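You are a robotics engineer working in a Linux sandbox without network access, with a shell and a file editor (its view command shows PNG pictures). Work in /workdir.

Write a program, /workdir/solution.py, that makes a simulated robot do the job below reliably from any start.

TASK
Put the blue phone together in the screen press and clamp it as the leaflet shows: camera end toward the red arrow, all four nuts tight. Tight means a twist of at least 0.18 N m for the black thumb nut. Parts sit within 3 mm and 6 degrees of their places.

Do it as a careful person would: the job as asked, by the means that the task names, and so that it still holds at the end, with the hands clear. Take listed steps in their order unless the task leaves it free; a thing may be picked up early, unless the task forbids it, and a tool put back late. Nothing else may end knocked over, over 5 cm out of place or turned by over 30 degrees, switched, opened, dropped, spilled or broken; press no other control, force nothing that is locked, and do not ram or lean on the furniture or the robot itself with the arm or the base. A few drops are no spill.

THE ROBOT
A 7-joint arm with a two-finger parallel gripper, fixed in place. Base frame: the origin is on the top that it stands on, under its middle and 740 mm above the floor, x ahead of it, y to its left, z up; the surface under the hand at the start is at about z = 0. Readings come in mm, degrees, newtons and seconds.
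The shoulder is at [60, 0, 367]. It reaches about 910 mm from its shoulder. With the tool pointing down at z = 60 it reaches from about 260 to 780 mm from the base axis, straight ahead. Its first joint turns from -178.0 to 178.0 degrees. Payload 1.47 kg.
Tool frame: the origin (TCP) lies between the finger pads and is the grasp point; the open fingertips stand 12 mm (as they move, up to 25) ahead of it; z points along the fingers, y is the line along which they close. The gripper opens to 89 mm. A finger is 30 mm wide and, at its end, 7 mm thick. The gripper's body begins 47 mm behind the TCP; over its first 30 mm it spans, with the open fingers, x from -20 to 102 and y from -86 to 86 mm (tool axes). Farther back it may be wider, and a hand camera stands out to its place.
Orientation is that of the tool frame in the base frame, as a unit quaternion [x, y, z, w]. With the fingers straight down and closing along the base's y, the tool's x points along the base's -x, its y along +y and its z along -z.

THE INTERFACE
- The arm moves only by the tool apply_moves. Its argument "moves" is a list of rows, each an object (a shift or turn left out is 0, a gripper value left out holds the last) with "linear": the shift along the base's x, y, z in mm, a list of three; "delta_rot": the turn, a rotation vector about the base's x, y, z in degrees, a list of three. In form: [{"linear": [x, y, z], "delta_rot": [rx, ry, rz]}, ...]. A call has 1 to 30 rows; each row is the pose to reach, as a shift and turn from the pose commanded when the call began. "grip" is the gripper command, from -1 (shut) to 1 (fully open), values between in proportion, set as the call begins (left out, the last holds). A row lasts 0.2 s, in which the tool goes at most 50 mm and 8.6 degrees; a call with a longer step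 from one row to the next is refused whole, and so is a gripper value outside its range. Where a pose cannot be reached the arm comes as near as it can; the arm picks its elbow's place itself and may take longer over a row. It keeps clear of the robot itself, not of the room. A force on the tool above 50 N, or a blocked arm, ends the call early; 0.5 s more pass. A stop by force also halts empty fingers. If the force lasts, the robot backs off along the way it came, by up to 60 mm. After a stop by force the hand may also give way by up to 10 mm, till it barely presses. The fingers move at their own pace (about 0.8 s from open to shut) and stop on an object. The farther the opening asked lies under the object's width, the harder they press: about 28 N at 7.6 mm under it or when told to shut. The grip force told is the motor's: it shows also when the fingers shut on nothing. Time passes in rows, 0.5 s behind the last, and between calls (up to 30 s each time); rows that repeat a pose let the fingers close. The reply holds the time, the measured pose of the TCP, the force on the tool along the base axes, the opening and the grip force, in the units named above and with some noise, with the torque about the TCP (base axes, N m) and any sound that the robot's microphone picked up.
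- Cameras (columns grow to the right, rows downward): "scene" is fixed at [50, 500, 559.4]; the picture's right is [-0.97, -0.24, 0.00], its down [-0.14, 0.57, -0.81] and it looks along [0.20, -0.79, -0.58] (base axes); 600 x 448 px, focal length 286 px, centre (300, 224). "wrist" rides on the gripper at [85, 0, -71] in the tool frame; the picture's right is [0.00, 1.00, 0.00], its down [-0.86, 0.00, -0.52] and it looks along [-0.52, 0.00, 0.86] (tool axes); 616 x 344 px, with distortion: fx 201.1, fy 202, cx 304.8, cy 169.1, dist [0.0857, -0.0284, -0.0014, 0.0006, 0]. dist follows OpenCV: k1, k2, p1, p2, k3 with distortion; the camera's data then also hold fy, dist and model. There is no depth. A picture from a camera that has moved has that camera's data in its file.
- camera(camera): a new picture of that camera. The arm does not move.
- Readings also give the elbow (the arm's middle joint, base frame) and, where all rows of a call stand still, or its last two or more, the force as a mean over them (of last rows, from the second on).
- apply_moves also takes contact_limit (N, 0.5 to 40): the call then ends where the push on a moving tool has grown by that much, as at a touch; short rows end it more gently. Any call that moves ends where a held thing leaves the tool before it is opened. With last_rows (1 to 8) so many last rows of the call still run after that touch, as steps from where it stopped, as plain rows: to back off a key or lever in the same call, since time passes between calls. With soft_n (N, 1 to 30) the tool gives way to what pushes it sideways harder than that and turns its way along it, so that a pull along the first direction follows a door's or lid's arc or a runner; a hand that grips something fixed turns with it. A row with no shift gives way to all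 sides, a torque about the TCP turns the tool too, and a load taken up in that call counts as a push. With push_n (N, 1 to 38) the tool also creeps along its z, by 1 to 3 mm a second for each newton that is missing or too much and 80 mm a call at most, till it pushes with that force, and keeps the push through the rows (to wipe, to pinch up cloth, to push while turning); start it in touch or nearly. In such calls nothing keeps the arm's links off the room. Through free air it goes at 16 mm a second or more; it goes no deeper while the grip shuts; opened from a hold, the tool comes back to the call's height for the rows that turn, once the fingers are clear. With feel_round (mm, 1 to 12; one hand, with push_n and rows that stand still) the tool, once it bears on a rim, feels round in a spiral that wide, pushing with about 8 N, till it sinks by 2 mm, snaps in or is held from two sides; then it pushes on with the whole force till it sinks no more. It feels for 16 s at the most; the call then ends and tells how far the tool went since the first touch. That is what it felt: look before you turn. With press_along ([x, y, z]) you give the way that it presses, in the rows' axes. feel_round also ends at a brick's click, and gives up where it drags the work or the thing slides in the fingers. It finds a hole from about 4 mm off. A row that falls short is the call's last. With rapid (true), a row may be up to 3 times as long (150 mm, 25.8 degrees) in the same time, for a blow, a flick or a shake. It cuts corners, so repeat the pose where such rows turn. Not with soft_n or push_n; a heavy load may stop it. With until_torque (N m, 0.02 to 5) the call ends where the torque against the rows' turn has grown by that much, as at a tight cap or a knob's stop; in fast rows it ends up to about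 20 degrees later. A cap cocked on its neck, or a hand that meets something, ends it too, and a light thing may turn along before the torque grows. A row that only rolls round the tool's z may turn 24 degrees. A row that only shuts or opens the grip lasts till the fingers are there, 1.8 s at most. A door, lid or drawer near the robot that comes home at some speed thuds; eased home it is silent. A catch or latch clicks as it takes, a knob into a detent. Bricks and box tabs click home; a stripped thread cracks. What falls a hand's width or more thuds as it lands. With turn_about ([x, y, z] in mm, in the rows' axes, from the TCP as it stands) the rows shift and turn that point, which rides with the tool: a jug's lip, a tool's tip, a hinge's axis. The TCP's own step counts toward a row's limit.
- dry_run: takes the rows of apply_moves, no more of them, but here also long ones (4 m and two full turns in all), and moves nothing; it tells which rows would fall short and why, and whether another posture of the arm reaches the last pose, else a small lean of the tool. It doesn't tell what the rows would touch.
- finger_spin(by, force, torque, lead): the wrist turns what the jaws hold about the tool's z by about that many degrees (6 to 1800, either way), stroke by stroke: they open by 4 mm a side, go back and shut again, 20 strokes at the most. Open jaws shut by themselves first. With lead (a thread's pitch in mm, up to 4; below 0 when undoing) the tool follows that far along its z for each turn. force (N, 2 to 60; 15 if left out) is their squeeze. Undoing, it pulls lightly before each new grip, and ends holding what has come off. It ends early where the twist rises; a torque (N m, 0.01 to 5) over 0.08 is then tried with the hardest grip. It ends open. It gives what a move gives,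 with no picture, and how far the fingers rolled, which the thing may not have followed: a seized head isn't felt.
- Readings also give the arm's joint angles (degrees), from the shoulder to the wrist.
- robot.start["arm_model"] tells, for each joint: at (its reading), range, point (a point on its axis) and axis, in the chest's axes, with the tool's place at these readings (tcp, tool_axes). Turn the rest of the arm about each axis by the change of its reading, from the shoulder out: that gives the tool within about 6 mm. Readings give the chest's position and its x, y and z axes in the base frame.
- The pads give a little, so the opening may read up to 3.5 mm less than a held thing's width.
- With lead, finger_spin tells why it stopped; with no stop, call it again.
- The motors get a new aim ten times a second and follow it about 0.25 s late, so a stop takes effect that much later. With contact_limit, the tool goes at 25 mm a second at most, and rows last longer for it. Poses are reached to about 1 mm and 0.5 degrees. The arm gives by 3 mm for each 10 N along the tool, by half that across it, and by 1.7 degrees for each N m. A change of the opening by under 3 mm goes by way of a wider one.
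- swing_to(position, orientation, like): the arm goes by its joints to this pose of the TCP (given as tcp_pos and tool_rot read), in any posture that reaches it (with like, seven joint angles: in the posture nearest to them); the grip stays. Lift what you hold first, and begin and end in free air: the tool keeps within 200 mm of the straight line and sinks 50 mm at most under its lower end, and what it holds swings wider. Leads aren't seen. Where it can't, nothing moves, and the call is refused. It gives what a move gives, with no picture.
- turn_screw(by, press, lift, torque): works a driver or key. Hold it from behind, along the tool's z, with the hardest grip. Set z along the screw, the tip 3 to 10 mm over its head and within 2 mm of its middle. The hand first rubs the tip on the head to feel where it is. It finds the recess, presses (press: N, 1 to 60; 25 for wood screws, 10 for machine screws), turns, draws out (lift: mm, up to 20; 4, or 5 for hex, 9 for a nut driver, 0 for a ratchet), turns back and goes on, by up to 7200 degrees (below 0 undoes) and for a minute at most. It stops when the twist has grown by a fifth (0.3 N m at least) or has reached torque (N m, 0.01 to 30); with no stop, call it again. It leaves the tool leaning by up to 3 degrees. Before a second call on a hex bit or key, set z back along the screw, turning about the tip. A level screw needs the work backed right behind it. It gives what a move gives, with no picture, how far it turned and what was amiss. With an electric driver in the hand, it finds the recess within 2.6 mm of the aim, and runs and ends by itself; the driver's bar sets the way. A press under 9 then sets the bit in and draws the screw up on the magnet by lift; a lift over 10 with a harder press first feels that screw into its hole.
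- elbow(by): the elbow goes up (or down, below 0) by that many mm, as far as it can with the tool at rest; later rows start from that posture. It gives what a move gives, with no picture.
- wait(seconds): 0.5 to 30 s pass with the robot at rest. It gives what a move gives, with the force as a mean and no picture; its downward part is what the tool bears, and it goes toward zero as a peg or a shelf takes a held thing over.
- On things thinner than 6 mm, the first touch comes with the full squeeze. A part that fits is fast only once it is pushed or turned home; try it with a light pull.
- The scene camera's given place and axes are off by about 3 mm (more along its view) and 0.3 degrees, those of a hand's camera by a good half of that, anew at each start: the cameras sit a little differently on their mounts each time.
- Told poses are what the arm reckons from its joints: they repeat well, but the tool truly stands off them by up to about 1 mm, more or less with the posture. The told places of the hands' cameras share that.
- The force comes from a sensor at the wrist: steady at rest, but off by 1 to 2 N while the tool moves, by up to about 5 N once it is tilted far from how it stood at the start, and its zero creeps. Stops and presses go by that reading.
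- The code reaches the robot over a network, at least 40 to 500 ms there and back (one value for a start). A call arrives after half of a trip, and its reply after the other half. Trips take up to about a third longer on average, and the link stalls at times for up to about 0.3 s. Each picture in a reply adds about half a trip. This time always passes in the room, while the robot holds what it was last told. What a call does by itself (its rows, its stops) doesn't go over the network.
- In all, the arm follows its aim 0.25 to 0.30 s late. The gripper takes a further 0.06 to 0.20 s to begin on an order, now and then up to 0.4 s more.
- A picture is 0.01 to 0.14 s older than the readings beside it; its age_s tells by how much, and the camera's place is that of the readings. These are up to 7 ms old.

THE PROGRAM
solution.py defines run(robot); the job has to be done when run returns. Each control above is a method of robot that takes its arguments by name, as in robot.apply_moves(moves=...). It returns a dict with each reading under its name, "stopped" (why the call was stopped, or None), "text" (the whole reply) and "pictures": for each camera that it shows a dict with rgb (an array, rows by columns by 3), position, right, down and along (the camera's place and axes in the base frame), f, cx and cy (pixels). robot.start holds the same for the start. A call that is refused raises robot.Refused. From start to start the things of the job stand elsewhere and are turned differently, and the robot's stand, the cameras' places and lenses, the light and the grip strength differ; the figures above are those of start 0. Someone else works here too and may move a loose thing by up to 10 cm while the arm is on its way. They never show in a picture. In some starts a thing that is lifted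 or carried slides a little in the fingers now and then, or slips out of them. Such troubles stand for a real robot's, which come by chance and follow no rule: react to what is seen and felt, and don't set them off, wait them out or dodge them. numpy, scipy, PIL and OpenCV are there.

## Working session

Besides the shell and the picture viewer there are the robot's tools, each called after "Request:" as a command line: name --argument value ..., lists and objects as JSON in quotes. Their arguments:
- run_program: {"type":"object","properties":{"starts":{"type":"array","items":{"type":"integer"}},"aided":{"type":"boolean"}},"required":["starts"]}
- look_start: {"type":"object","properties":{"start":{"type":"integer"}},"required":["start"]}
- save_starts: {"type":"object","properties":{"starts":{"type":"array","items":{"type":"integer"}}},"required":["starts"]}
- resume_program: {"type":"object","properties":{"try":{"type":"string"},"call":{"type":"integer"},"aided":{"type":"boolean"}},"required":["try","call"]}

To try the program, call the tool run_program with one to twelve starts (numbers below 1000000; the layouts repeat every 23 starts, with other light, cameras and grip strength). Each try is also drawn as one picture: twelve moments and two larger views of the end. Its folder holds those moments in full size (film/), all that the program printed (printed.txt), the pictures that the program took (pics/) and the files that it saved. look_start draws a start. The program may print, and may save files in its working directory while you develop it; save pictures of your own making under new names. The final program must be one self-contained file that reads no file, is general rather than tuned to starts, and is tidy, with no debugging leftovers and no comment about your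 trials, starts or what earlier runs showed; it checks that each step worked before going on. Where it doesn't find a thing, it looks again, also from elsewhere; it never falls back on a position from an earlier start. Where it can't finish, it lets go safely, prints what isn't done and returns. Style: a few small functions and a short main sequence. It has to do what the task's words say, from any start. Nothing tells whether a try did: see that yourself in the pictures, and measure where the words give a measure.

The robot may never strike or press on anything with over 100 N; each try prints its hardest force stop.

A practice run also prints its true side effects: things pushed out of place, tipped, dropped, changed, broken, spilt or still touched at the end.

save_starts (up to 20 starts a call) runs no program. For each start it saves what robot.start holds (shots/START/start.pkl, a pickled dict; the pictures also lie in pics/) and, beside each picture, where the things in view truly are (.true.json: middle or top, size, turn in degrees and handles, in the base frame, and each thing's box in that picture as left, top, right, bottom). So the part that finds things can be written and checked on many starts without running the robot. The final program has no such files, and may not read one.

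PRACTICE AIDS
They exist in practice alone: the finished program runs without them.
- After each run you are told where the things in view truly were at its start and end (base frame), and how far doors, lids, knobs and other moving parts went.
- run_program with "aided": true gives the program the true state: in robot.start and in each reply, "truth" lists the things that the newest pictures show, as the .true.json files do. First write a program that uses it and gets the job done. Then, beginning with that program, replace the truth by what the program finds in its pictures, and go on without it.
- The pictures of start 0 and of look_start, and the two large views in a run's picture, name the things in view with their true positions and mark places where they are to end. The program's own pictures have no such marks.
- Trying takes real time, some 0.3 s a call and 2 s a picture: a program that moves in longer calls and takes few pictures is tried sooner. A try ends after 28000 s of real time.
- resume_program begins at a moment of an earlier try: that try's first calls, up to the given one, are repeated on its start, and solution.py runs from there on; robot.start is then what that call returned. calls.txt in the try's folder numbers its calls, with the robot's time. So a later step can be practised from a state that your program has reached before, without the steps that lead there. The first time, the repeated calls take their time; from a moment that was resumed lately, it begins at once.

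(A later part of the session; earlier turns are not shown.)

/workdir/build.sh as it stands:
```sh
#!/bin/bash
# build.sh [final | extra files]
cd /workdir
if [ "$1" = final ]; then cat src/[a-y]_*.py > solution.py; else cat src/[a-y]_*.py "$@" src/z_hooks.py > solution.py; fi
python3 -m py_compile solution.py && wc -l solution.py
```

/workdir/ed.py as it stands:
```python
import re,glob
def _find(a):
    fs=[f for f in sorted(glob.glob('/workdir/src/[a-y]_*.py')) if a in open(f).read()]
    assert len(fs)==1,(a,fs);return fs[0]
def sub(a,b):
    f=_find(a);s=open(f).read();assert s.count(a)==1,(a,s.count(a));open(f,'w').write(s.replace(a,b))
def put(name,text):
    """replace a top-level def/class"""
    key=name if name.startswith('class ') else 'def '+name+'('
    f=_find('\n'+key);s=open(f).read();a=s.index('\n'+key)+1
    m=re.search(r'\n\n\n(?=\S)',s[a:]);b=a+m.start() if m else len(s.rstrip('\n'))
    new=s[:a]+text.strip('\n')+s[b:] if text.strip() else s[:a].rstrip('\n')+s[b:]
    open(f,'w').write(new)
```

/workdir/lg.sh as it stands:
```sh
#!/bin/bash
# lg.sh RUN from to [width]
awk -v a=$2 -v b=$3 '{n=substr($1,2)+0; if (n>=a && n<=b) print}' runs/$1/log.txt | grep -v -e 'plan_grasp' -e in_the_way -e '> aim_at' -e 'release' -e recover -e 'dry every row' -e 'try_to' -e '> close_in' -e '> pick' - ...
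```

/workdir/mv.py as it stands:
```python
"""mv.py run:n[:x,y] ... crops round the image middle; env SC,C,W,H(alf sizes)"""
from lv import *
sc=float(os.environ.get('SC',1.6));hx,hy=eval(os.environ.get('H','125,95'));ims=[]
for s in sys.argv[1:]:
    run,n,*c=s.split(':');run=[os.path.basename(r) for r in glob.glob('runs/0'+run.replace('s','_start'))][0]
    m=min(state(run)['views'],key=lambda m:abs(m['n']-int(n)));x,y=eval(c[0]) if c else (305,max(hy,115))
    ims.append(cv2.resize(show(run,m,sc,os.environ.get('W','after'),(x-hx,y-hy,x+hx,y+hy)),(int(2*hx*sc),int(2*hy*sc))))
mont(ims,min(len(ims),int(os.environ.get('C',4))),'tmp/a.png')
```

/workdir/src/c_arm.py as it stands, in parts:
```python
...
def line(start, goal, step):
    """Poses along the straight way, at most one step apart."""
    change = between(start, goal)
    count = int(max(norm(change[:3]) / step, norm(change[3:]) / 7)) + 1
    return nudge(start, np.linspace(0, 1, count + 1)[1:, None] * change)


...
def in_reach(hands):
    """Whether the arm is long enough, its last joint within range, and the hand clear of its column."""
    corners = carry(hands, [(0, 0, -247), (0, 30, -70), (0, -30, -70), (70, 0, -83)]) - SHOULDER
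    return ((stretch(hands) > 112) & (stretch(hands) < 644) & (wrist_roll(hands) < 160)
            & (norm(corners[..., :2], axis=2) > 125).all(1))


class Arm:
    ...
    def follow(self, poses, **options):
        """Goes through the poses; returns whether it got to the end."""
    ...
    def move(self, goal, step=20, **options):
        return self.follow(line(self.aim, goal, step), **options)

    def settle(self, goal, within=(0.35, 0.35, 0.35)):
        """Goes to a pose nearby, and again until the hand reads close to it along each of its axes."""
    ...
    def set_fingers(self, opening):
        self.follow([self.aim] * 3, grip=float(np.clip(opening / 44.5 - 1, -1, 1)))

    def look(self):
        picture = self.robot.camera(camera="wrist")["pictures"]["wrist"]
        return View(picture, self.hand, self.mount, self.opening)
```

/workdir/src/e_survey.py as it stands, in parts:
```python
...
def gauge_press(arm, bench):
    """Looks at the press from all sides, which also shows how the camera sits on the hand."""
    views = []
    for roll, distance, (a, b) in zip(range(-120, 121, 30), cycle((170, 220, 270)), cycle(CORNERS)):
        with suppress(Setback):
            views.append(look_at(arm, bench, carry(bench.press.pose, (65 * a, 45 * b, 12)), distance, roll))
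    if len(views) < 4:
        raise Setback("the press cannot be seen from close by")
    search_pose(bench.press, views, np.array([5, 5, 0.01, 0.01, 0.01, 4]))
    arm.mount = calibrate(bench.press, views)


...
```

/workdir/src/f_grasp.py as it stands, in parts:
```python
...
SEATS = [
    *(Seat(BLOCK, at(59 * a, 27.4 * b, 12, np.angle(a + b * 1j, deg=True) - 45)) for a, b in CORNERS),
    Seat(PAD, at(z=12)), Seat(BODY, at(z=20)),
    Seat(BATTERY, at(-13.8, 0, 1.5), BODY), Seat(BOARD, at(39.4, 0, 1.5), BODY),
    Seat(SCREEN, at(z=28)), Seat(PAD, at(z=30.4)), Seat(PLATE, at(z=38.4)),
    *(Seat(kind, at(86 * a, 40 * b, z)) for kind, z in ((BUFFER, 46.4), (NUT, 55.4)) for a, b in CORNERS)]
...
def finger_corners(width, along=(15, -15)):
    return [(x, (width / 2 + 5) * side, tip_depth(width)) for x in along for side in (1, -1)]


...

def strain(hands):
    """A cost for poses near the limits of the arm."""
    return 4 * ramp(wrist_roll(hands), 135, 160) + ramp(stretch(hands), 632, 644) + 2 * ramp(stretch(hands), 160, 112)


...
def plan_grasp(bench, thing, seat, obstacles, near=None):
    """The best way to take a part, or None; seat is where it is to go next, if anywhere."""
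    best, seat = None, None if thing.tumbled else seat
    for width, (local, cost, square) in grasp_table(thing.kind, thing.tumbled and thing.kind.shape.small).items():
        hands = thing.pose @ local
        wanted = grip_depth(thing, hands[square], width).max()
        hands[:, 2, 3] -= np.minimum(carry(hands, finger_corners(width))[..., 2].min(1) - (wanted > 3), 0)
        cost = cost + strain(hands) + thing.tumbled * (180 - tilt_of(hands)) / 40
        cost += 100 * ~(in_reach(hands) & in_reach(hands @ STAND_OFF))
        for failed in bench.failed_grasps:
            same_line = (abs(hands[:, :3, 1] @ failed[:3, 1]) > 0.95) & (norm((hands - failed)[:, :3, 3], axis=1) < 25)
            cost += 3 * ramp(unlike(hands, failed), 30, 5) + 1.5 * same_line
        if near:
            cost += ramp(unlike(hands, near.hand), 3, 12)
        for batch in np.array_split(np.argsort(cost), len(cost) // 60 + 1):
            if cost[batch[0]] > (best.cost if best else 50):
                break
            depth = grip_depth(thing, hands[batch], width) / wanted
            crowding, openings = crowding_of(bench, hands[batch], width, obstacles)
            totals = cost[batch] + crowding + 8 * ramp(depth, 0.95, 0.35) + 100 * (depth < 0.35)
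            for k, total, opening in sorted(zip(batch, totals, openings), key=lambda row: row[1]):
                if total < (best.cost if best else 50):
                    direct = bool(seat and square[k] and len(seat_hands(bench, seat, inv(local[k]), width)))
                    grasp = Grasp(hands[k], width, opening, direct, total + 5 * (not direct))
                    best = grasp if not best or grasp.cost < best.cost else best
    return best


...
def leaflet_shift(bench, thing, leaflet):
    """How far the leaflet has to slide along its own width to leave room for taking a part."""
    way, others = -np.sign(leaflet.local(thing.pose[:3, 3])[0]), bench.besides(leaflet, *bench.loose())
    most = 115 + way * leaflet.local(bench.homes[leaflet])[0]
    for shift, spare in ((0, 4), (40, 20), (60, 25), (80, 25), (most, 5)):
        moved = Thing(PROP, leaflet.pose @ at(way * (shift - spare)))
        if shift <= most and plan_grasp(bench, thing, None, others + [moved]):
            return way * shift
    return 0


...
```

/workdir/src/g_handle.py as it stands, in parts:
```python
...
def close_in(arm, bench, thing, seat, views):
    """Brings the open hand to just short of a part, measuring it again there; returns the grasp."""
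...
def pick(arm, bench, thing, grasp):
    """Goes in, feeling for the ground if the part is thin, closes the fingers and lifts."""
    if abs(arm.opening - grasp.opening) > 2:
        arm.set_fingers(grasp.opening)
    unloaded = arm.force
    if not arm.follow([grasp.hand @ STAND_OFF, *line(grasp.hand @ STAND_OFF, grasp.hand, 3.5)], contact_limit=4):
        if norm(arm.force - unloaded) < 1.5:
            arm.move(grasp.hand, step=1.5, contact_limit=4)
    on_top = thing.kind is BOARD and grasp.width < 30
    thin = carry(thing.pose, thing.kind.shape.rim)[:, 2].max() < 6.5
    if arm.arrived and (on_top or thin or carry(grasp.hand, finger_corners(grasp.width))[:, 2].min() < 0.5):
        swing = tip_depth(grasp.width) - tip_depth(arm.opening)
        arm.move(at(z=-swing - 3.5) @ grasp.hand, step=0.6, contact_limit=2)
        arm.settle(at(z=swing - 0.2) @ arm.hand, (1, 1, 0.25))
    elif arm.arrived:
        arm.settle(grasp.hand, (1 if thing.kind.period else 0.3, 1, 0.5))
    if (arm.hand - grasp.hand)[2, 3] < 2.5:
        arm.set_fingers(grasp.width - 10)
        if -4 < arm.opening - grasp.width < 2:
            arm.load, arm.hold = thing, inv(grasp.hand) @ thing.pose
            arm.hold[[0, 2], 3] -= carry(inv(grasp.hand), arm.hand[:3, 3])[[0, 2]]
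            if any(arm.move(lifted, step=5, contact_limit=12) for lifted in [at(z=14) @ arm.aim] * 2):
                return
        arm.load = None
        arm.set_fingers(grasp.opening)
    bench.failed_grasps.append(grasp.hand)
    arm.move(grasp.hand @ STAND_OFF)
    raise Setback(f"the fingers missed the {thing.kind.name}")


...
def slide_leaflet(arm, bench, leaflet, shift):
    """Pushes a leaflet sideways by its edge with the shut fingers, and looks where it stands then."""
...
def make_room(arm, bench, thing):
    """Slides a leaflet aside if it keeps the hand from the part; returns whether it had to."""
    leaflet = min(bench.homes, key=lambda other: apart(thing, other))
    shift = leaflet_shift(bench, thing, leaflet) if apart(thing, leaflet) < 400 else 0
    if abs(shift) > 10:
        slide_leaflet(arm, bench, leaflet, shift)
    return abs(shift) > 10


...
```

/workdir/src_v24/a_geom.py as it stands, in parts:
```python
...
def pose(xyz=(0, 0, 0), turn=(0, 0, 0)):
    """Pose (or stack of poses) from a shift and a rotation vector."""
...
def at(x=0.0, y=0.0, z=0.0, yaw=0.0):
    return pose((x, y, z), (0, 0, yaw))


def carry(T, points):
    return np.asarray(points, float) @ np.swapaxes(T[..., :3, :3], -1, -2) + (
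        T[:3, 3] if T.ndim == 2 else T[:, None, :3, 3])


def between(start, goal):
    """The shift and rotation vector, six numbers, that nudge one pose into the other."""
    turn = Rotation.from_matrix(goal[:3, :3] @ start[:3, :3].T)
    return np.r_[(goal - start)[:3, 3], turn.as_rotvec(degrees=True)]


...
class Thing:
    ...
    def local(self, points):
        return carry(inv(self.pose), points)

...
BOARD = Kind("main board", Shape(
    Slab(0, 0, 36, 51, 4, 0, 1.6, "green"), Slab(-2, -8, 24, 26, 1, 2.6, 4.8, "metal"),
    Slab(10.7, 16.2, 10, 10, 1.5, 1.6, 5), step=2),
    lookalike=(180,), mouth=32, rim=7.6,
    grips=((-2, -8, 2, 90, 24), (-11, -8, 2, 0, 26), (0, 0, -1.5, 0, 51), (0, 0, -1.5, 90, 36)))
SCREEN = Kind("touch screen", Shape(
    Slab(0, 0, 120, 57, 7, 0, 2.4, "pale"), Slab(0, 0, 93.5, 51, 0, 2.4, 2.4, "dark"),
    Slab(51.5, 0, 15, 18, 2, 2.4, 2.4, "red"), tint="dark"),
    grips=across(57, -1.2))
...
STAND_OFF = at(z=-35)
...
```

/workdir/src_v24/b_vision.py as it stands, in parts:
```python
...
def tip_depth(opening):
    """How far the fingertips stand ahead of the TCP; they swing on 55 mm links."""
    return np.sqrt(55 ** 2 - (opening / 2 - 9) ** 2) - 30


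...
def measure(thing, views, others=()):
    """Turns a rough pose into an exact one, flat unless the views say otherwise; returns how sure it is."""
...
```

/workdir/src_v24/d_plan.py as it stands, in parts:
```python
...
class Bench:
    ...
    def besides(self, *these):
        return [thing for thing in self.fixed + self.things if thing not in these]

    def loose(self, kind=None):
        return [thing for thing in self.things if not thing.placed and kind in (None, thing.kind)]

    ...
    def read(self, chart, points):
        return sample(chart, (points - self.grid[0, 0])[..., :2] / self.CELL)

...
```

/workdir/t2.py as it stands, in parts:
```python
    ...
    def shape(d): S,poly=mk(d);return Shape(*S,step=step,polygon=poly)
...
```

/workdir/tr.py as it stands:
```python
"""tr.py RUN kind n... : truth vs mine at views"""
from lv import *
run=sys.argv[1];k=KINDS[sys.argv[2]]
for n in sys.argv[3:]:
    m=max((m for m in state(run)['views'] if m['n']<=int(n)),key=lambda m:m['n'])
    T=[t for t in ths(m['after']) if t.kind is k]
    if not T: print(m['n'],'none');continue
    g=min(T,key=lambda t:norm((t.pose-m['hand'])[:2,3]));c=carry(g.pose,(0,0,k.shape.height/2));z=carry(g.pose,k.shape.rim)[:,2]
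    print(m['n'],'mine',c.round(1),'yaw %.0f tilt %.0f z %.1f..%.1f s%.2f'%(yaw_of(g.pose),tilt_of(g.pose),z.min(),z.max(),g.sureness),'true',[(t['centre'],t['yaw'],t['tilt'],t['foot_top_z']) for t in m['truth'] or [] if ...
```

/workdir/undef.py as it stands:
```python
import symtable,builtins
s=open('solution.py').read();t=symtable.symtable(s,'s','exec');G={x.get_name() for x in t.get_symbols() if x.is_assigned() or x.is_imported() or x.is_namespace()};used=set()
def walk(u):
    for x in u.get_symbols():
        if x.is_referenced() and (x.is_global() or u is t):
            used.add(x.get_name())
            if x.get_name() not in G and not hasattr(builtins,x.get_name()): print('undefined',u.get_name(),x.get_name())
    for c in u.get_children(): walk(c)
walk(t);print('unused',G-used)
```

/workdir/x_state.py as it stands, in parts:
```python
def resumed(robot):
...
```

```bash
cd /workdir && python3 mkres.py 025_start120 420 before && cat > x_t.py <<'E'

def run(robot):
    arm,b=resumed(robot);t=b.loose(SCREEN)[0]
    for rep in range(3):
      for mode in ('p0.2','p1.2','p2.4','push3','push8'):
        try:
            b.heights[:]=0
            v=arm.look();measure(t,[v],b.besides(t))
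            g=close_in(arm,b,t,SEATS[8],[v])
            arm.follow([g.hand @ STAND_OFF, *line(g.hand @ STAND_OFF, g.hand, 3.5)], contact_limit=4)
            swing = tip_depth(g.width) - tip_depth(arm.opening)
            arm.move(at(z=-swing - 3.5) @ g.hand, step=0.6, contact_limit=2);z0=arm.hand[2,3]
            if mode[1]!='u':
                arm.settle(at(z=swing - float(mode[1:])) @ arm.hand, (1, 1, 0.25));z1=arm.hand[2,3];ti=between(g.hand,arm.hand)[3:]@g.hand[:3,:3]
                arm.set_fingers(g.width-10)
            else:
                z1=z0;ti=between(g.hand,arm.hand)[3:]@g.hand[:3,:3]
                arm.follow([arm.aim]*5,grip=47/44.5-1,push_n=float(mode[4:]))
            s=f'{mode} sw {swing:.1f} z {z0:.1f} {z1:.1f} {arm.hand[2,3]:.1f} tilt {ti} F {arm.force} op {arm.opening}'
            if arm.opening>54:
                h=arm.hand;arm.move(at(z=14)@h,step=5);arm.move(at(z=70)@h,step=25);arm.move(at(z=10)@h,step=25);s+=f' then {arm.opening}'
                arm.move(at(z=-1)@h,step=2.5,contact_limit=3)
            arm.set_fingers(69);arm.move(g.hand@STAND_OFF);print(s)
        except Setback as e: pass
E
./build.sh x_state.py x_t.py; grep -n "tip_depth" -A3 src/a_geom.py src/b_vision.py | head
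```

```text
view 420 None
1891 solution.py
src/b_vision.py:20:def tip_depth(opening):
src/b_vision.py-21-    """How far the fingertips stand ahead of the TCP; they swing on 55 mm links."""
src/b_vision.py-22-    return np.sqrt(55 ** 2 - (opening / 2 - 9) ** 2) - 30
src/b_vision.py-23-
--
src/b_vision.py:62:            corners = [(s * x, side * (opening / 2 + y), tip_depth(opening) + z)
src/b_vision.py-63-                       for x, *span, z in part for y in span for s in (1, -1)]
src/b_vision.py-64-            hull = cv2.convexHull(self.project(corners, self.hand).round().astype("i4"))
src/b_vision.py-65-            cv2.fillConvexPoly(self.clear, hull, 0)
```

Request:
resume_program --try "025_start120" --call 420

```text
start 120: the program ran to its end; ended at 1065 s after 249 calls; force stops 0; side effects: none; picture: runs/028_start120/film.png
truly, at the start (base frame, mm): cream corner block middle [351.0, 157.0, 11.0], turned -79.0 degrees; cream corner block middle [391.0, -220.0, 11.0], turned -43.0 degrees; cream corner block middle [408.0, 212.0, 11.0], turned 110.0 degrees; cream corner block middle [464.0, 289.0, 11.0], turned -97.0 degrees; red press pad middle [342.0, -89.0, 4.0], turned 67.0 degrees; red press pad middle [400.0, 99.0, 4.0], turned 47.0 degrees; blue phone body middle [477.0, -425.0, 4.0], turned -58.0 degrees; small main board middle [779.0, -222.0, 10.0], turned -37.0 degrees; slim black battery middle [656.0, -199.0, 2.0], turned -59.0 degrees; white touch screen middle [545.0, -391.0, 6.0], turned 28.0 degrees; clear press plate middle [587.0, -40.0, 16.0], turned -48.0 degrees; yellow buffer middle [474.0, 49.0, 5.0], turned -133.0 degrees; yellow buffer middle [515.0, 101.0, 5.0], turned 71.0 degrees; yellow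 buffer middle [498.0, 148.0, 5.0], turned 107.0 degrees; black thumb nut middle [747.0, -126.0, 7.0], turned -62.0 degrees; black thumb nut middle [853.0, -195.0, 7.0], turned 164.0 degrees
truly, at the end (base frame, mm): cream corner block middle [469.0, -91.0, 23.0], turned 45.0 degrees; cream corner block middle [514.0, -213.0, 23.0], turned -135.0 degrees; cream corner block middle [430.0, -130.0, 23.0], turned 135.0 degrees; cream corner block middle [553.0, -174.0, 23.0], turned -45.0 degrees; red press pad middle [342.0, -89.0, 4.0], turned 67.0 degrees; red press pad middle [491.0, -152.0, 16.0], turned -45.0 degrees; blue phone body middle [492.0, -153.0, 24.0], turned -45.0 degrees; small main board middle [519.0, -182.0, 24.0], turned -45.0 degrees; slim black battery middle [482.0, -143.0, 24.0], turned -45.0 degrees; white touch screen middle [395.0, -289.0, 1.0], turned 29.0 degrees; clear press plate middle [587.0, -40.0, 16.0], turned -48.0 degrees; yellow buffer middle [230.0, -64.0, 5.0], turned 174.0 degrees; black thumb nut middle [747.0, -126.0, 7.0], turned -62.0 degrees; black thumb nut middle [853.0, -195.0, 7.0], turned 164.0 degrees; white charging lead middle [786.0, -494.0, 2.0]
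p0.2 sw 2.7 z 19.2 21.3 25.6 tilt [ 0.2  0.1 -0.1] F [-0.8  0.5  2.5] op 47.3
p1.2 sw 2.7 z 19.1 20.5 22.0 tilt [0.1 0.  0.2] F [-0.5  1.1  4. ] op 57.1 then 57.1
p2.4 sw 2.7 z 19.3 19.1 22.0 tilt [-0.2 -0.  -0.2] F [-1.3  1.3  6.7] op 56.8 then 56.8
push3 sw 2.7 z 19.0 19.0 22.2 tilt [-0.1  0.2  0.5] F [-0.9  0.9  3.2] op 57.1 then 57.1
push8 sw 2.7 z 19.2 19.2 21.9 tilt [ 0.1  0.1 -0. ] F [-1.6  1.2  9.2] op 56.8 then 47.3
p0.2 sw 2.7 z 18.9 22.1 22.3 tilt [-0.2 -0.1 -0. ] F [ 0.1 -0.7  2.5] op 56.8 then 56.8
p1.2 sw 2.7 z 19.4 21.0 22.2 tilt [0.1 0.3 0.1] F [-0.4  0.7  2.6] op 56.8 then 46.8
p2.4 sw 2.7 z 19.3 19.4 22.0 tilt [0.1 0.2 0.1] F [-1.1  1.2  6.2] op 56.8 then 56.8
push3 sw 2.7 z 19.2 19.2 22.2 tilt [ 0.1  0.2 -0.1] F [ 0.7 -0.3  2.9] op 56.8 then 56.8
push8 sw 2.7 z 19.2 19.2 22.0 tilt [-0.3 -0.1  0. ] F [-1.1  2.   7.6] op 57.1 then 57.1
p0.2 sw 2.7 z 19.2 21.9 25.4 tilt [ 0.1 -0.2 -0.1] F [-0.4  0.6  6.7] op 47.9
p1.2 sw 2.7 z 19.3 20.8 25.3 tilt [ 0.4 -0.2 -0.1] F [ 0.8 -1.5  7.1] op 49.1
p2.4 sw 2.7 z 19.1 19.3 22.2 tilt [-0.3  0.1 -0. ] F [-0.6  0.7  6.4] op 57.1 then 57.1
push3 sw 2.7 z 19.0 19.0 22.1 tilt [ 0.2  0.1 -0.1] F [ 0.7 -0.2  2.8] op 56.8 then 56.8
push8 sw 2.7 z 19.1 19.1 21.8 tilt [-0.1 -0.   0.2] F [-0.3  0.7  7.1] op 56.8 then 56.8
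calls 669 pics 30 cpu 22 wall 473
```

```bash
cd /workdir && cat > x_t.py <<'E'

def run(robot):
    arm,b=resumed(robot);t=b.loose(SCREEN)[0];R={}
    for rep in range(8):
      for mode in ((0,10,69),(0,4,69),(1.5,10,69),(1,10,64)):
        try:
            b.heights[:]=0
            v=arm.look();measure(t,[v],b.besides(t))
            g=plan_grasp(b,t,SEATS[8],b.besides(t));arm.set_fingers(mode[2]);arm.move(g.hand@at(z=-6),step=10)
            arm.move(at(z=-6) @ g.hand, step=0.6, contact_limit=2);z0=arm.hand[2,3]
            if mode[0]: arm.move(at(z=-mode[0])@arm.hand)
            arm.set_fingers(g.width-mode[1])
            s='miss';f=arm.force[2]
            if arm.opening>55:
                h=arm.hand;arm.move(at(z=14)@h,step=5)
                arm.follow([at(z=14+45*(k%2))@h for k in range(11)]);arm.move(at(z=8)@h,step=25);s='ok' if arm.opening>55 else 'drop'
                arm.move(at(z=-1)@h,step=2.5,contact_limit=3)
            arm.set_fingers(69);arm.move(g.hand@STAND_OFF);R.setdefault(mode,[]).append(f'{s} {f:.0f}')
        except Setback as e: pass
    for k in R: print(k,R[k])
E
./build.sh x_state.py x_t.py
```

```text
1887 solution.py
```

Request:
resume_program --try "025_start120" --call 420

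```text
start 120: the program ran to its end; ended at 1326 s after 368 calls; force stops 0; side effects: none; picture: runs/029_start120/film.png
truly, at the start (base frame, mm): cream corner block middle [351.0, 157.0, 11.0], turned -79.0 degrees; cream corner block middle [391.0, -220.0, 11.0], turned -43.0 degrees; cream corner block middle [408.0, 212.0, 11.0], turned 110.0 degrees; cream corner block middle [464.0, 289.0, 11.0], turned -97.0 degrees; red press pad middle [342.0, -89.0, 4.0], turned 67.0 degrees; red press pad middle [400.0, 99.0, 4.0], turned 47.0 degrees; blue phone body middle [477.0, -425.0, 4.0], turned -58.0 degrees; small main board middle [779.0, -222.0, 10.0], turned -37.0 degrees; slim black battery middle [656.0, -199.0, 2.0], turned -59.0 degrees; white touch screen middle [545.0, -391.0, 6.0], turned 28.0 degrees; clear press plate middle [587.0, -40.0, 16.0], turned -48.0 degrees; yellow buffer middle [474.0, 49.0, 5.0], turned -133.0 degrees; yellow buffer middle [515.0, 101.0, 5.0], turned 71.0 degrees; yellow buffer middle [498.0, 148.0, 5.0], turned 107.0 degrees; black thumb nut middle [747.0, -126.0, 7.0], turned -62.0 degrees; black thumb nut middle [853.0, -195.0, 7.0], turned 164.0 degrees
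truly, at the end (base frame, mm): cream corner block middle [469.0, -91.0, 23.0], turned 45.0 degrees; cream corner block middle [514.0, -213.0, 23.0], turned -135.0 degrees; cream corner block middle [430.0, -130.0, 23.0], turned 135.0 degrees; cream corner block middle [553.0, -174.0, 23.0], turned -45.0 degrees; red press pad middle [342.0, -89.0, 4.0], turned 67.0 degrees; red press pad middle [491.0, -152.0, 16.0], turned -45.0 degrees; blue phone body middle [492.0, -153.0, 24.0], turned -45.0 degrees; small main board middle [519.0, -182.0, 24.0], turned -45.0 degrees; slim black battery middle [482.0, -143.0, 24.0], turned -45.0 degrees; white touch screen middle [413.0, -314.0, 1.0], turned 30.0 degrees; clear press plate middle [587.0, -40.0, 16.0], turned -48.0 degrees; yellow buffer middle [230.0, -64.0, 5.0], turned 174.0 degrees; black thumb nut middle [747.0, -126.0, 7.0], turned -62.0 degrees; black thumb nut middle [853.0, -195.0, 7.0], turned 164.0 degrees; white charging lead middle [786.0, -494.0, 2.0]
(0, 10, 69) ['ok 7', 'ok 7', 'ok 7', 'drop 7', 'ok 7', 'ok 7', 'ok 7', 'ok 6']
(0, 4, 69) ['ok 8', 'ok 8', 'ok 7', 'ok 7', 'drop 8', 'ok 7', 'ok 7', 'ok 7']
(1.5, 10, 69) ['ok 10', 'ok 10', 'ok 10', 'ok 9', 'ok 10', 'ok 11', 'drop 9', 'ok 9']
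(1, 10, 64) ['ok 7', 'ok 7', 'ok 6', 'ok 6', 'ok 6', 'ok 6', 'ok 7', 'ok 5']
calls 788 pics 32 cpu 21 wall 344
```

```bash
cd /workdir && ./lg.sh 025_start119 272 320 175 | grep "close_in\|inspect\|'cl': [24]\|grip': -\|pick\|hold\|left"; python3 tr.py 025_start119 battery 278 283 298 312; ./lg.sh 025_start123 316 440 175 | grep "close_in\|'cl': [24]\|grip': -0.[67]\|pick\|hold\|left";  python3 tr.py 025_start123 board 323 343 360 380 394 414 428;  python3 mv.py 25s119:283 25s119:298 25s119:312 25s123:323 25s123:343 25s123:360 25s123:380 25s123:428
```

```text
[277] < inspect [ battery(654.5,-86.7,5.0 y-63.9 t12.6)s0.82] battery(654.5,-86.7,5.0 y-63.9 t12.6)s0.82
[282] < close_in {hand=(653.5,-70.4,29.7 y-64.1 t164.9) width=46 opening=53 direct=True cost=4.16} battery(654.4,-86.6,6.0 y-64.1 t15.1)s0.82
[284] mv 12 {'cl': 4} 510.0 [653.2,-70.7,29.7] F [0.1,-0.1,0.0] op 52.8 0.0 j57 -6 63 
[285] mv 8 {'cl': 2} 511.2 [653.2,-70.3,29.3] F [-0.4,0.0,0.7] op 52.8 0.1 j57 -6 63 row 3: touch
[287] mv 3 {'grip': -0.19} 514.5 [655.4,-70.9,34.4] F [-1.1,0.0,6.3] op 36.5 2.3 j57 -6 63 
[289] ! pick Setback('the fingers missed the battery')
[293] < inspect [ battery(660.0,-86.5,4.6 y-63.8 t11.3)s0.83] battery(660.0,-86.5,4.6 y-63.8 t11.3)s0.83
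[298] < close_in {hand=(671.5,-97.1,29.0 y-63.9 t166.9) width=46 opening=58 direct=True cost=2.38} battery(660.1,-86.1,5.4 y-63.9 t13.1)s0.83
[299] mv 11 {'cl': 4} 536.9 [671.6,-98.0,28.7] F [0.0,-0.1,0.2] op 57.6 0.0 j57 -5 60 
[300] mv 9 {'cl': 2} 538.9 [671.8,-97.9,28.0] F [-0.9,-0.3,1.4] op 57.6 0.0 j57 -5 60 row 7: touch
[302] mv 3 {'grip': -0.19} 541.4 [673.7,-97.6,33.6] F [-0.6,-0.3,0.8] op 35.5 0.1 j57 -5 60 row 2: the held thing left the tool; the commanded pose is now the measured one
[304] ! pick Setback('the fingers missed the battery')
[308] < inspect [ battery(667.6,-83.9,0.1 y-60.4 t0.0)s0.86] battery(667.6,-83.9,0.1 y-60.4 t0.0)s0.86
[313] < close_in {hand=(671.7,-81.4,22.4 y-150.6 t177.5) width=62 opening=74 direct=True cost=2.16} battery(667.6,-84.1,1.4 y-60.6 t2.5)s0.86
[314] mv 11 {'cl': 4} 564.1 [672.1,-81.4,22.1] F [-0.2,-0.4,-0.1] op 73.5 0.1 j57 16 134 
[316] < pick None battery(667.3,-84.4,14.8 y-60.4 t2.5)s0.86
[320] hold (4.4,0.0,21.3 y-90.0 t180.0) change [ 0.3 0.1 0.1 -0. 0. 0.2]
277 mine [654.9 -86.5   7.3] yaw -64 tilt 13 z 0.0..14.5 s0.82 true [([656.0, -87.0, 8.0], -64.0, 16, [0.0, 17.0])]
282 mine [654.9 -86.3   8.3] yaw -64 tilt 15 z 0.0..16.5 s0.82 true [([656.0, -87.0, 8.0], -64.0, 16, [0.0, 17.0])]
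298 mine [660.5 -85.9   7.6] yaw -64 tilt 13 z 0.0..15.3 s0.83 true [([661.0, -87.0, 7.0], -64.0, 13, [0.0, 15.0])]
308 mine [667.6 -83.9   2.4] yaw -60 tilt 0 z 0.1..4.7 s0.86 true [([668.0, -85.0, 3.0], -61.0, 2, [0.0, 7.0])]
[323] < close_in {hand=(600.9,-89.8,35.1 y-14.1 t179.7) width=26 opening=38 direct=True cost=0.30} board(613.6,-84.9,8.2 y-14.1 t0.3)s0.85
[324] mv 11 {'cl': 4} 568.2 [601.1,-89.1,34.6] F [0.0,0.2,0.0] op 38.0 0.0 j57 18 -7 stops so far: 1
[325] mv 8 {'cl': 2} 570.0 [601.0,-89.5,33.5] F [-0.3,0.2,0.7] op 38.0 0.2 j57 18 -7 stops so far: 1; row 6: touch
[332] mv 3 {'grip': -0.64} 577.8 [601.3,-89.8,34.9] F [-0.4,0.1,2.4] op 30.8 27.6 j57 18 -7 stops so far: 1
[334] ! pick Setback('the fingers missed the main board')
[343] < close_in {hand=(601.9,-82.0,33.0 y70.2 t165.7) width=24 opening=36 direct=True cost=0.11} board(611.5,-79.4,6.6 y-18.6 t14.3)s0.90
[344] mv 12 {'cl': 4} 599.1 [601.5,-82.4,33.0] F [0.0,0.2,0.0] op 35.5 0.1 j57 -15 -61 stops so far: 1
[345] mv 7 {'cl': 2} 601.4 [601.8,-82.2,30.4] F [-0.2,0.1,0.6] op 35.5 0.4 j57 -15 -61 stops so far: 1; row 7: touch
[348] mv 3 {'grip': -0.69} 605.1 [602.3,-82.1,31.8] F [0.6,0.5,2.5] op 28.0 27.7 j57 -15 -61 stops so far: 1
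[350] ! pick Setback('the fingers missed the main board')
[360] < close_in {hand=(602.9,-81.1,33.9 y-110.3 t163.1) width=24 opening=36 direct=True cost=1.65} board(612.9,-79.9,7.6 y-18.3 t16.9)s0.86
[361] mv 11 {'cl': 4} 632.5 [602.5,-81.3,33.6] F [0.1,0.4,0.1] op 35.5 0.0 j57 18 95 stops so far: 1
[362] mv 7 {'cl': 2} 634.5 [602.5,-81.3,31.3] F [-0.2,0.2,0.3] op 35.5 0.2 j57 18 95 stops so far: 1; row 7: touch
[369] mv 3 {'grip': -0.69} 642.3 [605.4,-80.9,36.8] F [0.8,1.0,6.4] op 16.5 6.1 j57 18 95 stops so far: 1
[371] ! pick Setback('the fingers missed the main board')
[380] < close_in {hand=(625.7,-90.2,35.2 y69.7 t164.3) width=24 opening=31 direct=True cost=1.71} board(623.6,-82.0,9.2 y-18.7 t15.7)s0.90
[381] mv 11 {'cl': 4} 668.4 [626.7,-89.7,36.1] F [0.0,0.4,1.2] op 31.2 0.4 j57 -9 -77 stops so far: 1
[382] mv 7 {'cl': 2} 669.8 [627.2,-90.1,36.0] F [0.1,0.4,0.6] op 31.2 0.1 j57 -9 -77 stops so far: 1; row 4: touch
[383] mv 3 {'grip': -0.69} 671.6 [627.1,-88.4,39.7] F [-3.4,2.0,7.6] op 15.5 7.3 j57 -9 -77 stops so far: 1
[385] ! pick Setback('the fingers missed the main board')
[394] < close_in {hand=(618.1,-90.3,35.8 y-20.7 t166.5) width=26 opening=38 direct=True cost=2.64} board(626.6,-82.2,8.1 y-20.7 t13.5)s0.90
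[395] mv 12 {'cl': 4} 696.8 [618.4,-90.1,35.8] F [0.0,0.1,0.0] op 38.0 0.0 j57 8 3 stops so far: 1
[396] mv 8 {'cl': 2} 699.2 [618.5,-90.7,32.8] F [0.0,0.1,0.1] op 38.0 0.4 j57 8 3 stops so far: 1; row 8: touch
[403] mv 3 {'grip': -0.64} 707.0 [618.9,-90.4,34.0] F [1.2,-0.5,1.0] op 30.0 28.1 j57 8 3 stops so far: 1
[405] ! pick Setback('the fingers missed the main board')
[414] < close_in {hand=(629.6,-87.9,34.3 y-113.1 t165.0) width=24 opening=31 direct=True cost=3.38} board(627.8,-80.3,8.2 y-21.8 t15.0)s0.91
[415] mv 12 {'cl': 4} 731.6 [630.0,-87.1,35.3] F [0.5,-0.3,1.1] op 30.5 0.6 j57 26 85 stops so far: 1
[416] mv 7 {'cl': 2} 732.7 [630.2,-87.1,35.2] F [0.4,0.0,0.6] op 30.5 0.1 j57 26 85 stops so far: 1; row 3: touch
[417] mv 3 {'grip': -0.69} 734.4 [630.2,-86.0,38.7] F [-2.4,2.3,7.4] op 16.5 8.0 j57 26 85 stops so far: 1
[419] ! pick Setback('the fingers missed the main board')
[428] < close_in {hand=(627.6,-78.3,31.0 y-26.8 t161.4) width=51 opening=63 direct=True cost=4.20} board(631.3,-80.3,7.5 y-26.8 t18.6)s0.89
[429] mv 12 {'cl': 4} 758.7 [628.3,-77.9,31.1] F [0.1,0.1,-0.3] op 62.8 0.0 j57 8 12 stops so far: 1
[431] < pick None board(630.6,-79.5,21.3 y-27.0 t18.4)s0.89
[435] hold (11.1,-0.0,21.3 y-0.0 t180.0) change [-0.2 -0. 0. -0. 0. 0.2]
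323 mine [613.6 -84.9  10.7] yaw -14 tilt 0 z 8.1..13.2 s0.85 true [([614.0, -86.0, 12.0], -14.0, 0, [9.0, 14.0])]
343 mine [611.  -79.    9.1] yaw -19 tilt 14 z 0.5..15.4 s0.90 true [([611.0, -79.0, 10.0], -18.0, 16, [0.0, 20.0])]
360 mine [612.4 -79.3  10. ] yaw -18 tilt 17 z 0.0..17.4 s0.86 true [([612.0, -80.0, 10.0], -18.0, 17, [0.0, 21.0])]
380 mine [624.1 -82.5  11.6] yaw -19 tilt 16 z 2.3..17.7 s0.90 true [([624.0, -83.0, 12.0], -19.0, 16, [2.0, 22.0])]
394 mine [627.1 -82.6  10.5] yaw -21 tilt 13 z 2.1..16.1 s0.90 true [([627.0, -83.0, 11.0], -21.0, 15, [2.0, 20.0])]
414 mine [628.3 -80.7  10.6] yaw -22 tilt 15 z 1.9..16.6 s0.91 true [([628.0, -81.0, 11.0], -22.0, 15, [2.0, 21.0])]
428 mine [ 448.8 -108.5   43.1] yaw -45 tilt 0 z 40.6..45.6 s0.89 true []
```

View /workdir/tmp/a.png

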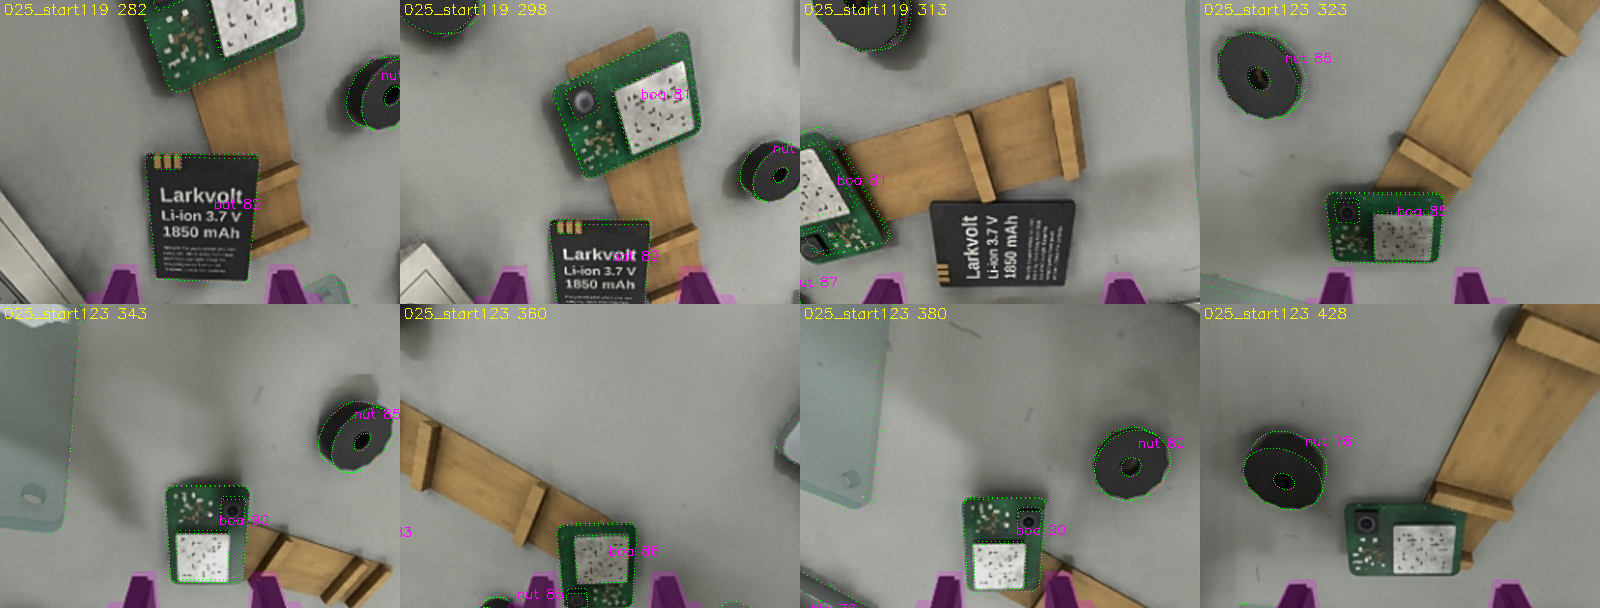

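```bash
cd /workdir && cat > st.py <<'E'
import re,glob,sys
kind=sys.argv[1]
for f in sorted(glob.glob('runs/0*/log.txt')):
    if int(f[5:8])<int(sys.argv[2]): continue
    L=open(f).read().split('\n');out=[]
    for i,l in enumerate(L):
        m=re.match(r'\[(\d+)\] > pick\s+'+kind+r'\([^,]*,[^,]*,(\S+) y\S+ t(\S+)\)s.* t(\S+)\) width=(\S+) opening=(\S+) direct=(\w)\w+ cost=(\S+)}',l)
        if m:
            r=next(x for x in L[i:] if '< pick' in x or '! pick' in x or x=='');res='MISS' if '!' in r else 'ok'
            if res=='ok':
                r=next(x for x in L[i:] if '] ! ' in x or '< release' in x or '< spin' in x or x=='')
                if '!' in r: res='ok,'+r.split("the ")[1][-22:-2].replace(' ','_')
            out.append(f'[{m[1]} z{float(m[2]):.0f} t{float(m[3]):.0f} h{180-float(m[4]):.0f} w{m[5]} {m[7]} c{float(m[8]):.0f} {res}]')
    if out: print(f[6:-8].replace('_start','s'),*out)
E
python3 st.py board 20
```

```text
20s0 [404 z4 t16 h16 w51 F c8 ok] [424 z0 t0 h0 w24 T c0 ok]
20s11 [509 z0 t0 h0 w24 T c0 ok]
20s2 [628 z8 t16 h20 w26 F c7 ok] [647 z-0 t0 h0 w26 T c1 ok]
20s5 [461 z7 t16 h21 w36 F c13 MISS] [477 z7 t17 h20 w36 F c13 MISS] [517 z7 t16 h14 w36 F c16 MISS] [533 z7 t17 h31 w36 F c16 MISS] [549 z7 t17 h20 w36 F c18 MISS] [571 z7 t17 h14 w36 F c18 MISS] [587 z7 t17 h31 w36 F c19 MISS] [633 z8 t17 h13 w36 F c20 MISS] [649 z7 t17 h15 w36 F c22 MISS] [665 z7 t18 h31 w36 F c23 MISS] [701 z6 t17 h20 w36 F c25 MISS] [717 z7 t17 h15 w36 F c25 MISS] [728 z6 t17 h32 w36 F c28 MISS]
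20s7 [320 z5 t17 h5 w51 F c7 ok] [338 z-0 t0 h0 w24 T c0 ok]
22s2 [160 z7 t16 h12 w36 F c9 ok]
22s5 [136 z7 t18 h26 w26 F c11 ok]
22s7 [138 z4 t16 h4 w51 F c6 ok]
23s13 [419 z6 t16 h4 w51 F c7 ok] [458 z0 t0 h0 w24 T c0 ok]
23s15 [430 z6 t15 h33 w26 F c11 ok] [457 z0 t0 h0 w24 T c0 ok]
23s16 [339 z7 t22 h22 w51 F c5 ok] [358 z-0 t0 h0 w24 T c0 ok]
23s17 [504 z9 t0 h0 w26 T c0 ok]
23s6 [327 z7 t16 h16 w26 T c0 ok]
23s9 [691 z9 t0 h0 w26 T c1 ok]
24s100 [366 z8 t0 h0 w26 T c0 ok,_place_as_it_is_held] [388 z-0 t0 h0 w24 T c0 ok]
24s102 [359 z1 t4 h4 w24 T c0 ok]
24s104 [400 z6 t15 h15 w24 T c0 ok]
24s93 [321 z8 t20 h23 w51 F c6 ok] [339 z-0 t0 h0 w24 T c0 ok]
24s94 [369 z7 t16 h19 w26 F c9 ok] [388 z-0 t0 h0 w24 T c0 ok]
24s97 [340 z7 t17 h25 w26 F c11 MISS]
24s99 [360 z5 t17 h5 w51 F c6 ok] [379 z-0 t0 h0 w24 T c0 ok]
25s117 [341 z7 t15 h13 w36 F c9 ok] [360 z0 t0 h0 w24 T c0 ok]
25s119 [350 z8 t1 h1 w26 T c1 ok]
25s120 [333 z8 t18 h25 w26 F c10 ok] [354 z0 t0 h0 w24 T c0 ok]
25s123 [323 z8 t0 h0 w26 T c0 MISS] [343 z7 t14 h14 w24 T c0 MISS] [360 z8 t17 h17 w24 T c2 MISS] [380 z9 t16 h16 w24 T c2 MISS] [394 z8 t14 h14 w26 T c3 MISS] [414 z8 t15 h15 w24 T c3 MISS] [428 z8 t19 h19 w51 T c4 ok]
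25s126 [354 z0 t0 h0 w24 T c0 ok]
25s14 [346 z8 t1 h1 w26 T c1 ok]
25s18 [311 z9 t23 h6 w51 F c7 ok] [332 z0 t0 h0 w24 T c0 ok]
```

```bash
cd /workdir && python3 - <<'E'
from ed import *
sub('''    on_top = thing.kind is BOARD and grasp.width < 30
    thin = carry(thing.pose, thing.kind.shape.rim)[:, 2].max() < 6.5
    if arm.arrived and (on_top or thin or carry(grasp.hand, finger_corners(grasp.width))[:, 2].min() < 0.5):
        swing = tip_depth(grasp.width) - tip_depth(arm.opening)
        arm.move(at(z=-swing - 3.5) @ grasp.hand, step=0.6, contact_limit=2)
        arm.settle(at(z=swing - 0.2) @ arm.hand, (1, 1, 0.25))
''','''    low = (carry(thing.pose, thing.kind.shape.rim)[:, 2].max() < 6.5
           or carry(grasp.hand, finger_corners(grasp.width))[:, 2].min() < 0.5)
    if arm.arrived and (low or by_shield(thing, grasp.width)):
        swing = tip_depth(grasp.width) - tip_depth(arm.opening)
        arm.move(at(z=-swing - 3.5) @ grasp.hand, step=0.6, contact_limit=2)
        arm.move(at(z=swing - (2.5 if low else 0.5)) @ arm.hand)    # the tips scrape along as they shut
''')
sub('''def strain(hands):''','''def by_shield(thing, width):
    """Whether the fingers stand on the main board, either side of its shield."""
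    return thing.kind is BOARD and width < 30


def strain(hands):''')
sub('''        cost += 100 * ~(in_reach(hands) & in_reach(hands @ STAND_OFF))
''','''        cost += 100 * ~(in_reach(hands) & in_reach(hands @ STAND_OFF))
        cost += 3 * by_shield(thing, width) * (thing.pose[2, 3] > 3)    # a raised board may tip
''')
sub("most = 115 + way * leaflet.local(bench.homes[leaflet])[0]","most = max(0, 115 + way * leaflet.local(bench.homes[leaflet])[0])")
sub('''    if abs(shift) > 10:
        slide_leaflet(arm, bench, leaflet, shift)
''','''    with suppress(Setback):
        if abs(shift) > 10:
            slide_leaflet(arm, bench, leaflet, shift)
''')
E
for k in screen battery; do python3 st.py $k 23; done; python3 st.py nut 23 | grep -o "^[0-9s]*\|\[[^]]*\(MISS\|ok,[^]]*\)\]" | tr '\n' ' '
```

```text
23s13 [499 z8 t8 h8 w57 T c3 ok]
23s15 [502 z8 t0 h0 w57 T c0 ok]
23s16 [395 z9 t0 h0 w57 T c0 ok]
23s17 [550 z7 t6 h6 w57 T c0 ok]
23s6 [366 z9 t0 h0 w57 T c0 ok]
23s9 [729 z9 t1 h1 w57 T c0 ok]
24s100 [447 z7 t14 h23 w57 F c20 MISS]
24s102 [392 z8 t1 h1 w57 T c0 ok]
24s104 [433 z8 t0 h0 w57 T c0 ok]
24s93 [378 z5 t6 h6 w57 T c2 ok]
24s94 [277 z8 t0 h4 w57 F c5 ok]
24s97 [260 z4 t4 h4 w57 F c5 ok]
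24s99 [414 z9 t1 h1 w57 T c0 ok]
25s117 [252 z8 t1 h4 w57 F c5 ok] [405 z0 t0 h0 w57 T c5 MISS] [424 z0 t0 h0 w57 T c7 MISS] [443 z0 t0 h0 w57 T c7 MISS] [461 z0 t0 h0 w57 T c9 MISS] [476 z0 t0 h0 w57 T c11 ok]
25s119 [391 z8 t0 h0 w57 T c0 ok]
25s120 [259 z4 t4 h4 w57 F c5 ok] [400 z0 t0 h0 w57 T c5 MISS] [420 z0 t0 h0 w57 T c7 ok,screen_slipped_out_o] [455 z0 t0 h0 w57 T c7 MISS] [473 z0 t0 h0 w57 T c6 MISS] [493 z0 t0 h0 w57 T c10 MISS] [511 z0 t0 h0 w57 T c11 MISS] [532 z0 t0 h0 w57 F c14 ok] [551 z0 t0 h0 w57 T c5 ok,screen_slipped_out_o] [592 z0 t0 h0 w57 T c5 ok]
25s123 [465 z8 t15 h1 w57 F c15 ok] [489 z0 t0 h0 w57 T c6 MISS] [504 z0 t0 h0 w57 T c6 ok]
25s126 [394 z8 t1 h1 w57 T c0 ok]
25s14 [381 z9 t0 h0 w57 T c0 ok]
25s18 [370 z9 t0 h0 w57 T c0 ok]
23s13 [343 z9 t0 h0 w46 T c0 ok]
23s15 [390 z8 t0 h0 w46 T c0 ok]
23s16 [302 z9 t1 h1 w62 T c0 ok]
23s17 [462 z0 t0 h0 w62 T c0 ok]
23s6 [286 z0 t0 h0 w46 T c0 ok]
23s9 [652 z0 t3 h3 w62 T c0 ok]
24s100 [328 z0 t0 h0 w46 T c0 ok]
24s102 [276 z-1 t0 h0 w62 T c0 ok,attery_slipped_out_o] [314 z0 t0 h0 w62 T c0 ok]
24s104 [369 z8 t0 h0 w46 T c0 ok]
24s93 [285 z3 t10 h10 w62 T c1 ok]
24s94 [334 z9 t0 h0 w46 T c0 ok]
24s97 [301 z-0 t0 h0 w62 T c0 ok]
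24s99 [320 z9 t0 h0 w46 T c0 ok]
25s117 [309 z9 t0 h0 w46 T c0 ok]
25s119 [282 z6 t15 h15 w46 T c4 MISS] [298 z5 t13 h13 w46 T c2 MISS] [313 z1 t2 h2 w62 T c2 ok]
25s120 [300 z0 t0 h0 w62 T c0 ok]
25s123 [284 z0 t0 h0 w46 T c0 ok]
25s126 [312 z0 t0 h0 w46 T c0 ok]
25s14 [311 z9 t1 h1 w46 T c0 ok]
25s18 [280 z7 t18 h18 w62 T c1 ok]
23s13 23s15 23s16 23s17 23s6 23s9 24s102 24s104 24s93 [721 z-0 t0 h48 w26 F c11 MISS] 24s99 [614 z-0 t0 h0 w26 T c0 ok,mb_nut_slipped_out_o] [729 z-0 t0 h0 w26 T c0 MISS] 25s117 25s119 25s120 25s123 [897 z0 t0 h0 w26 T c5 MISS] 25s126 25s14 25s18 27s123 
```

```bash
cd /workdir && ./build.sh && python3 undef.py
```

```text
1856 solution.py
unused set()
```

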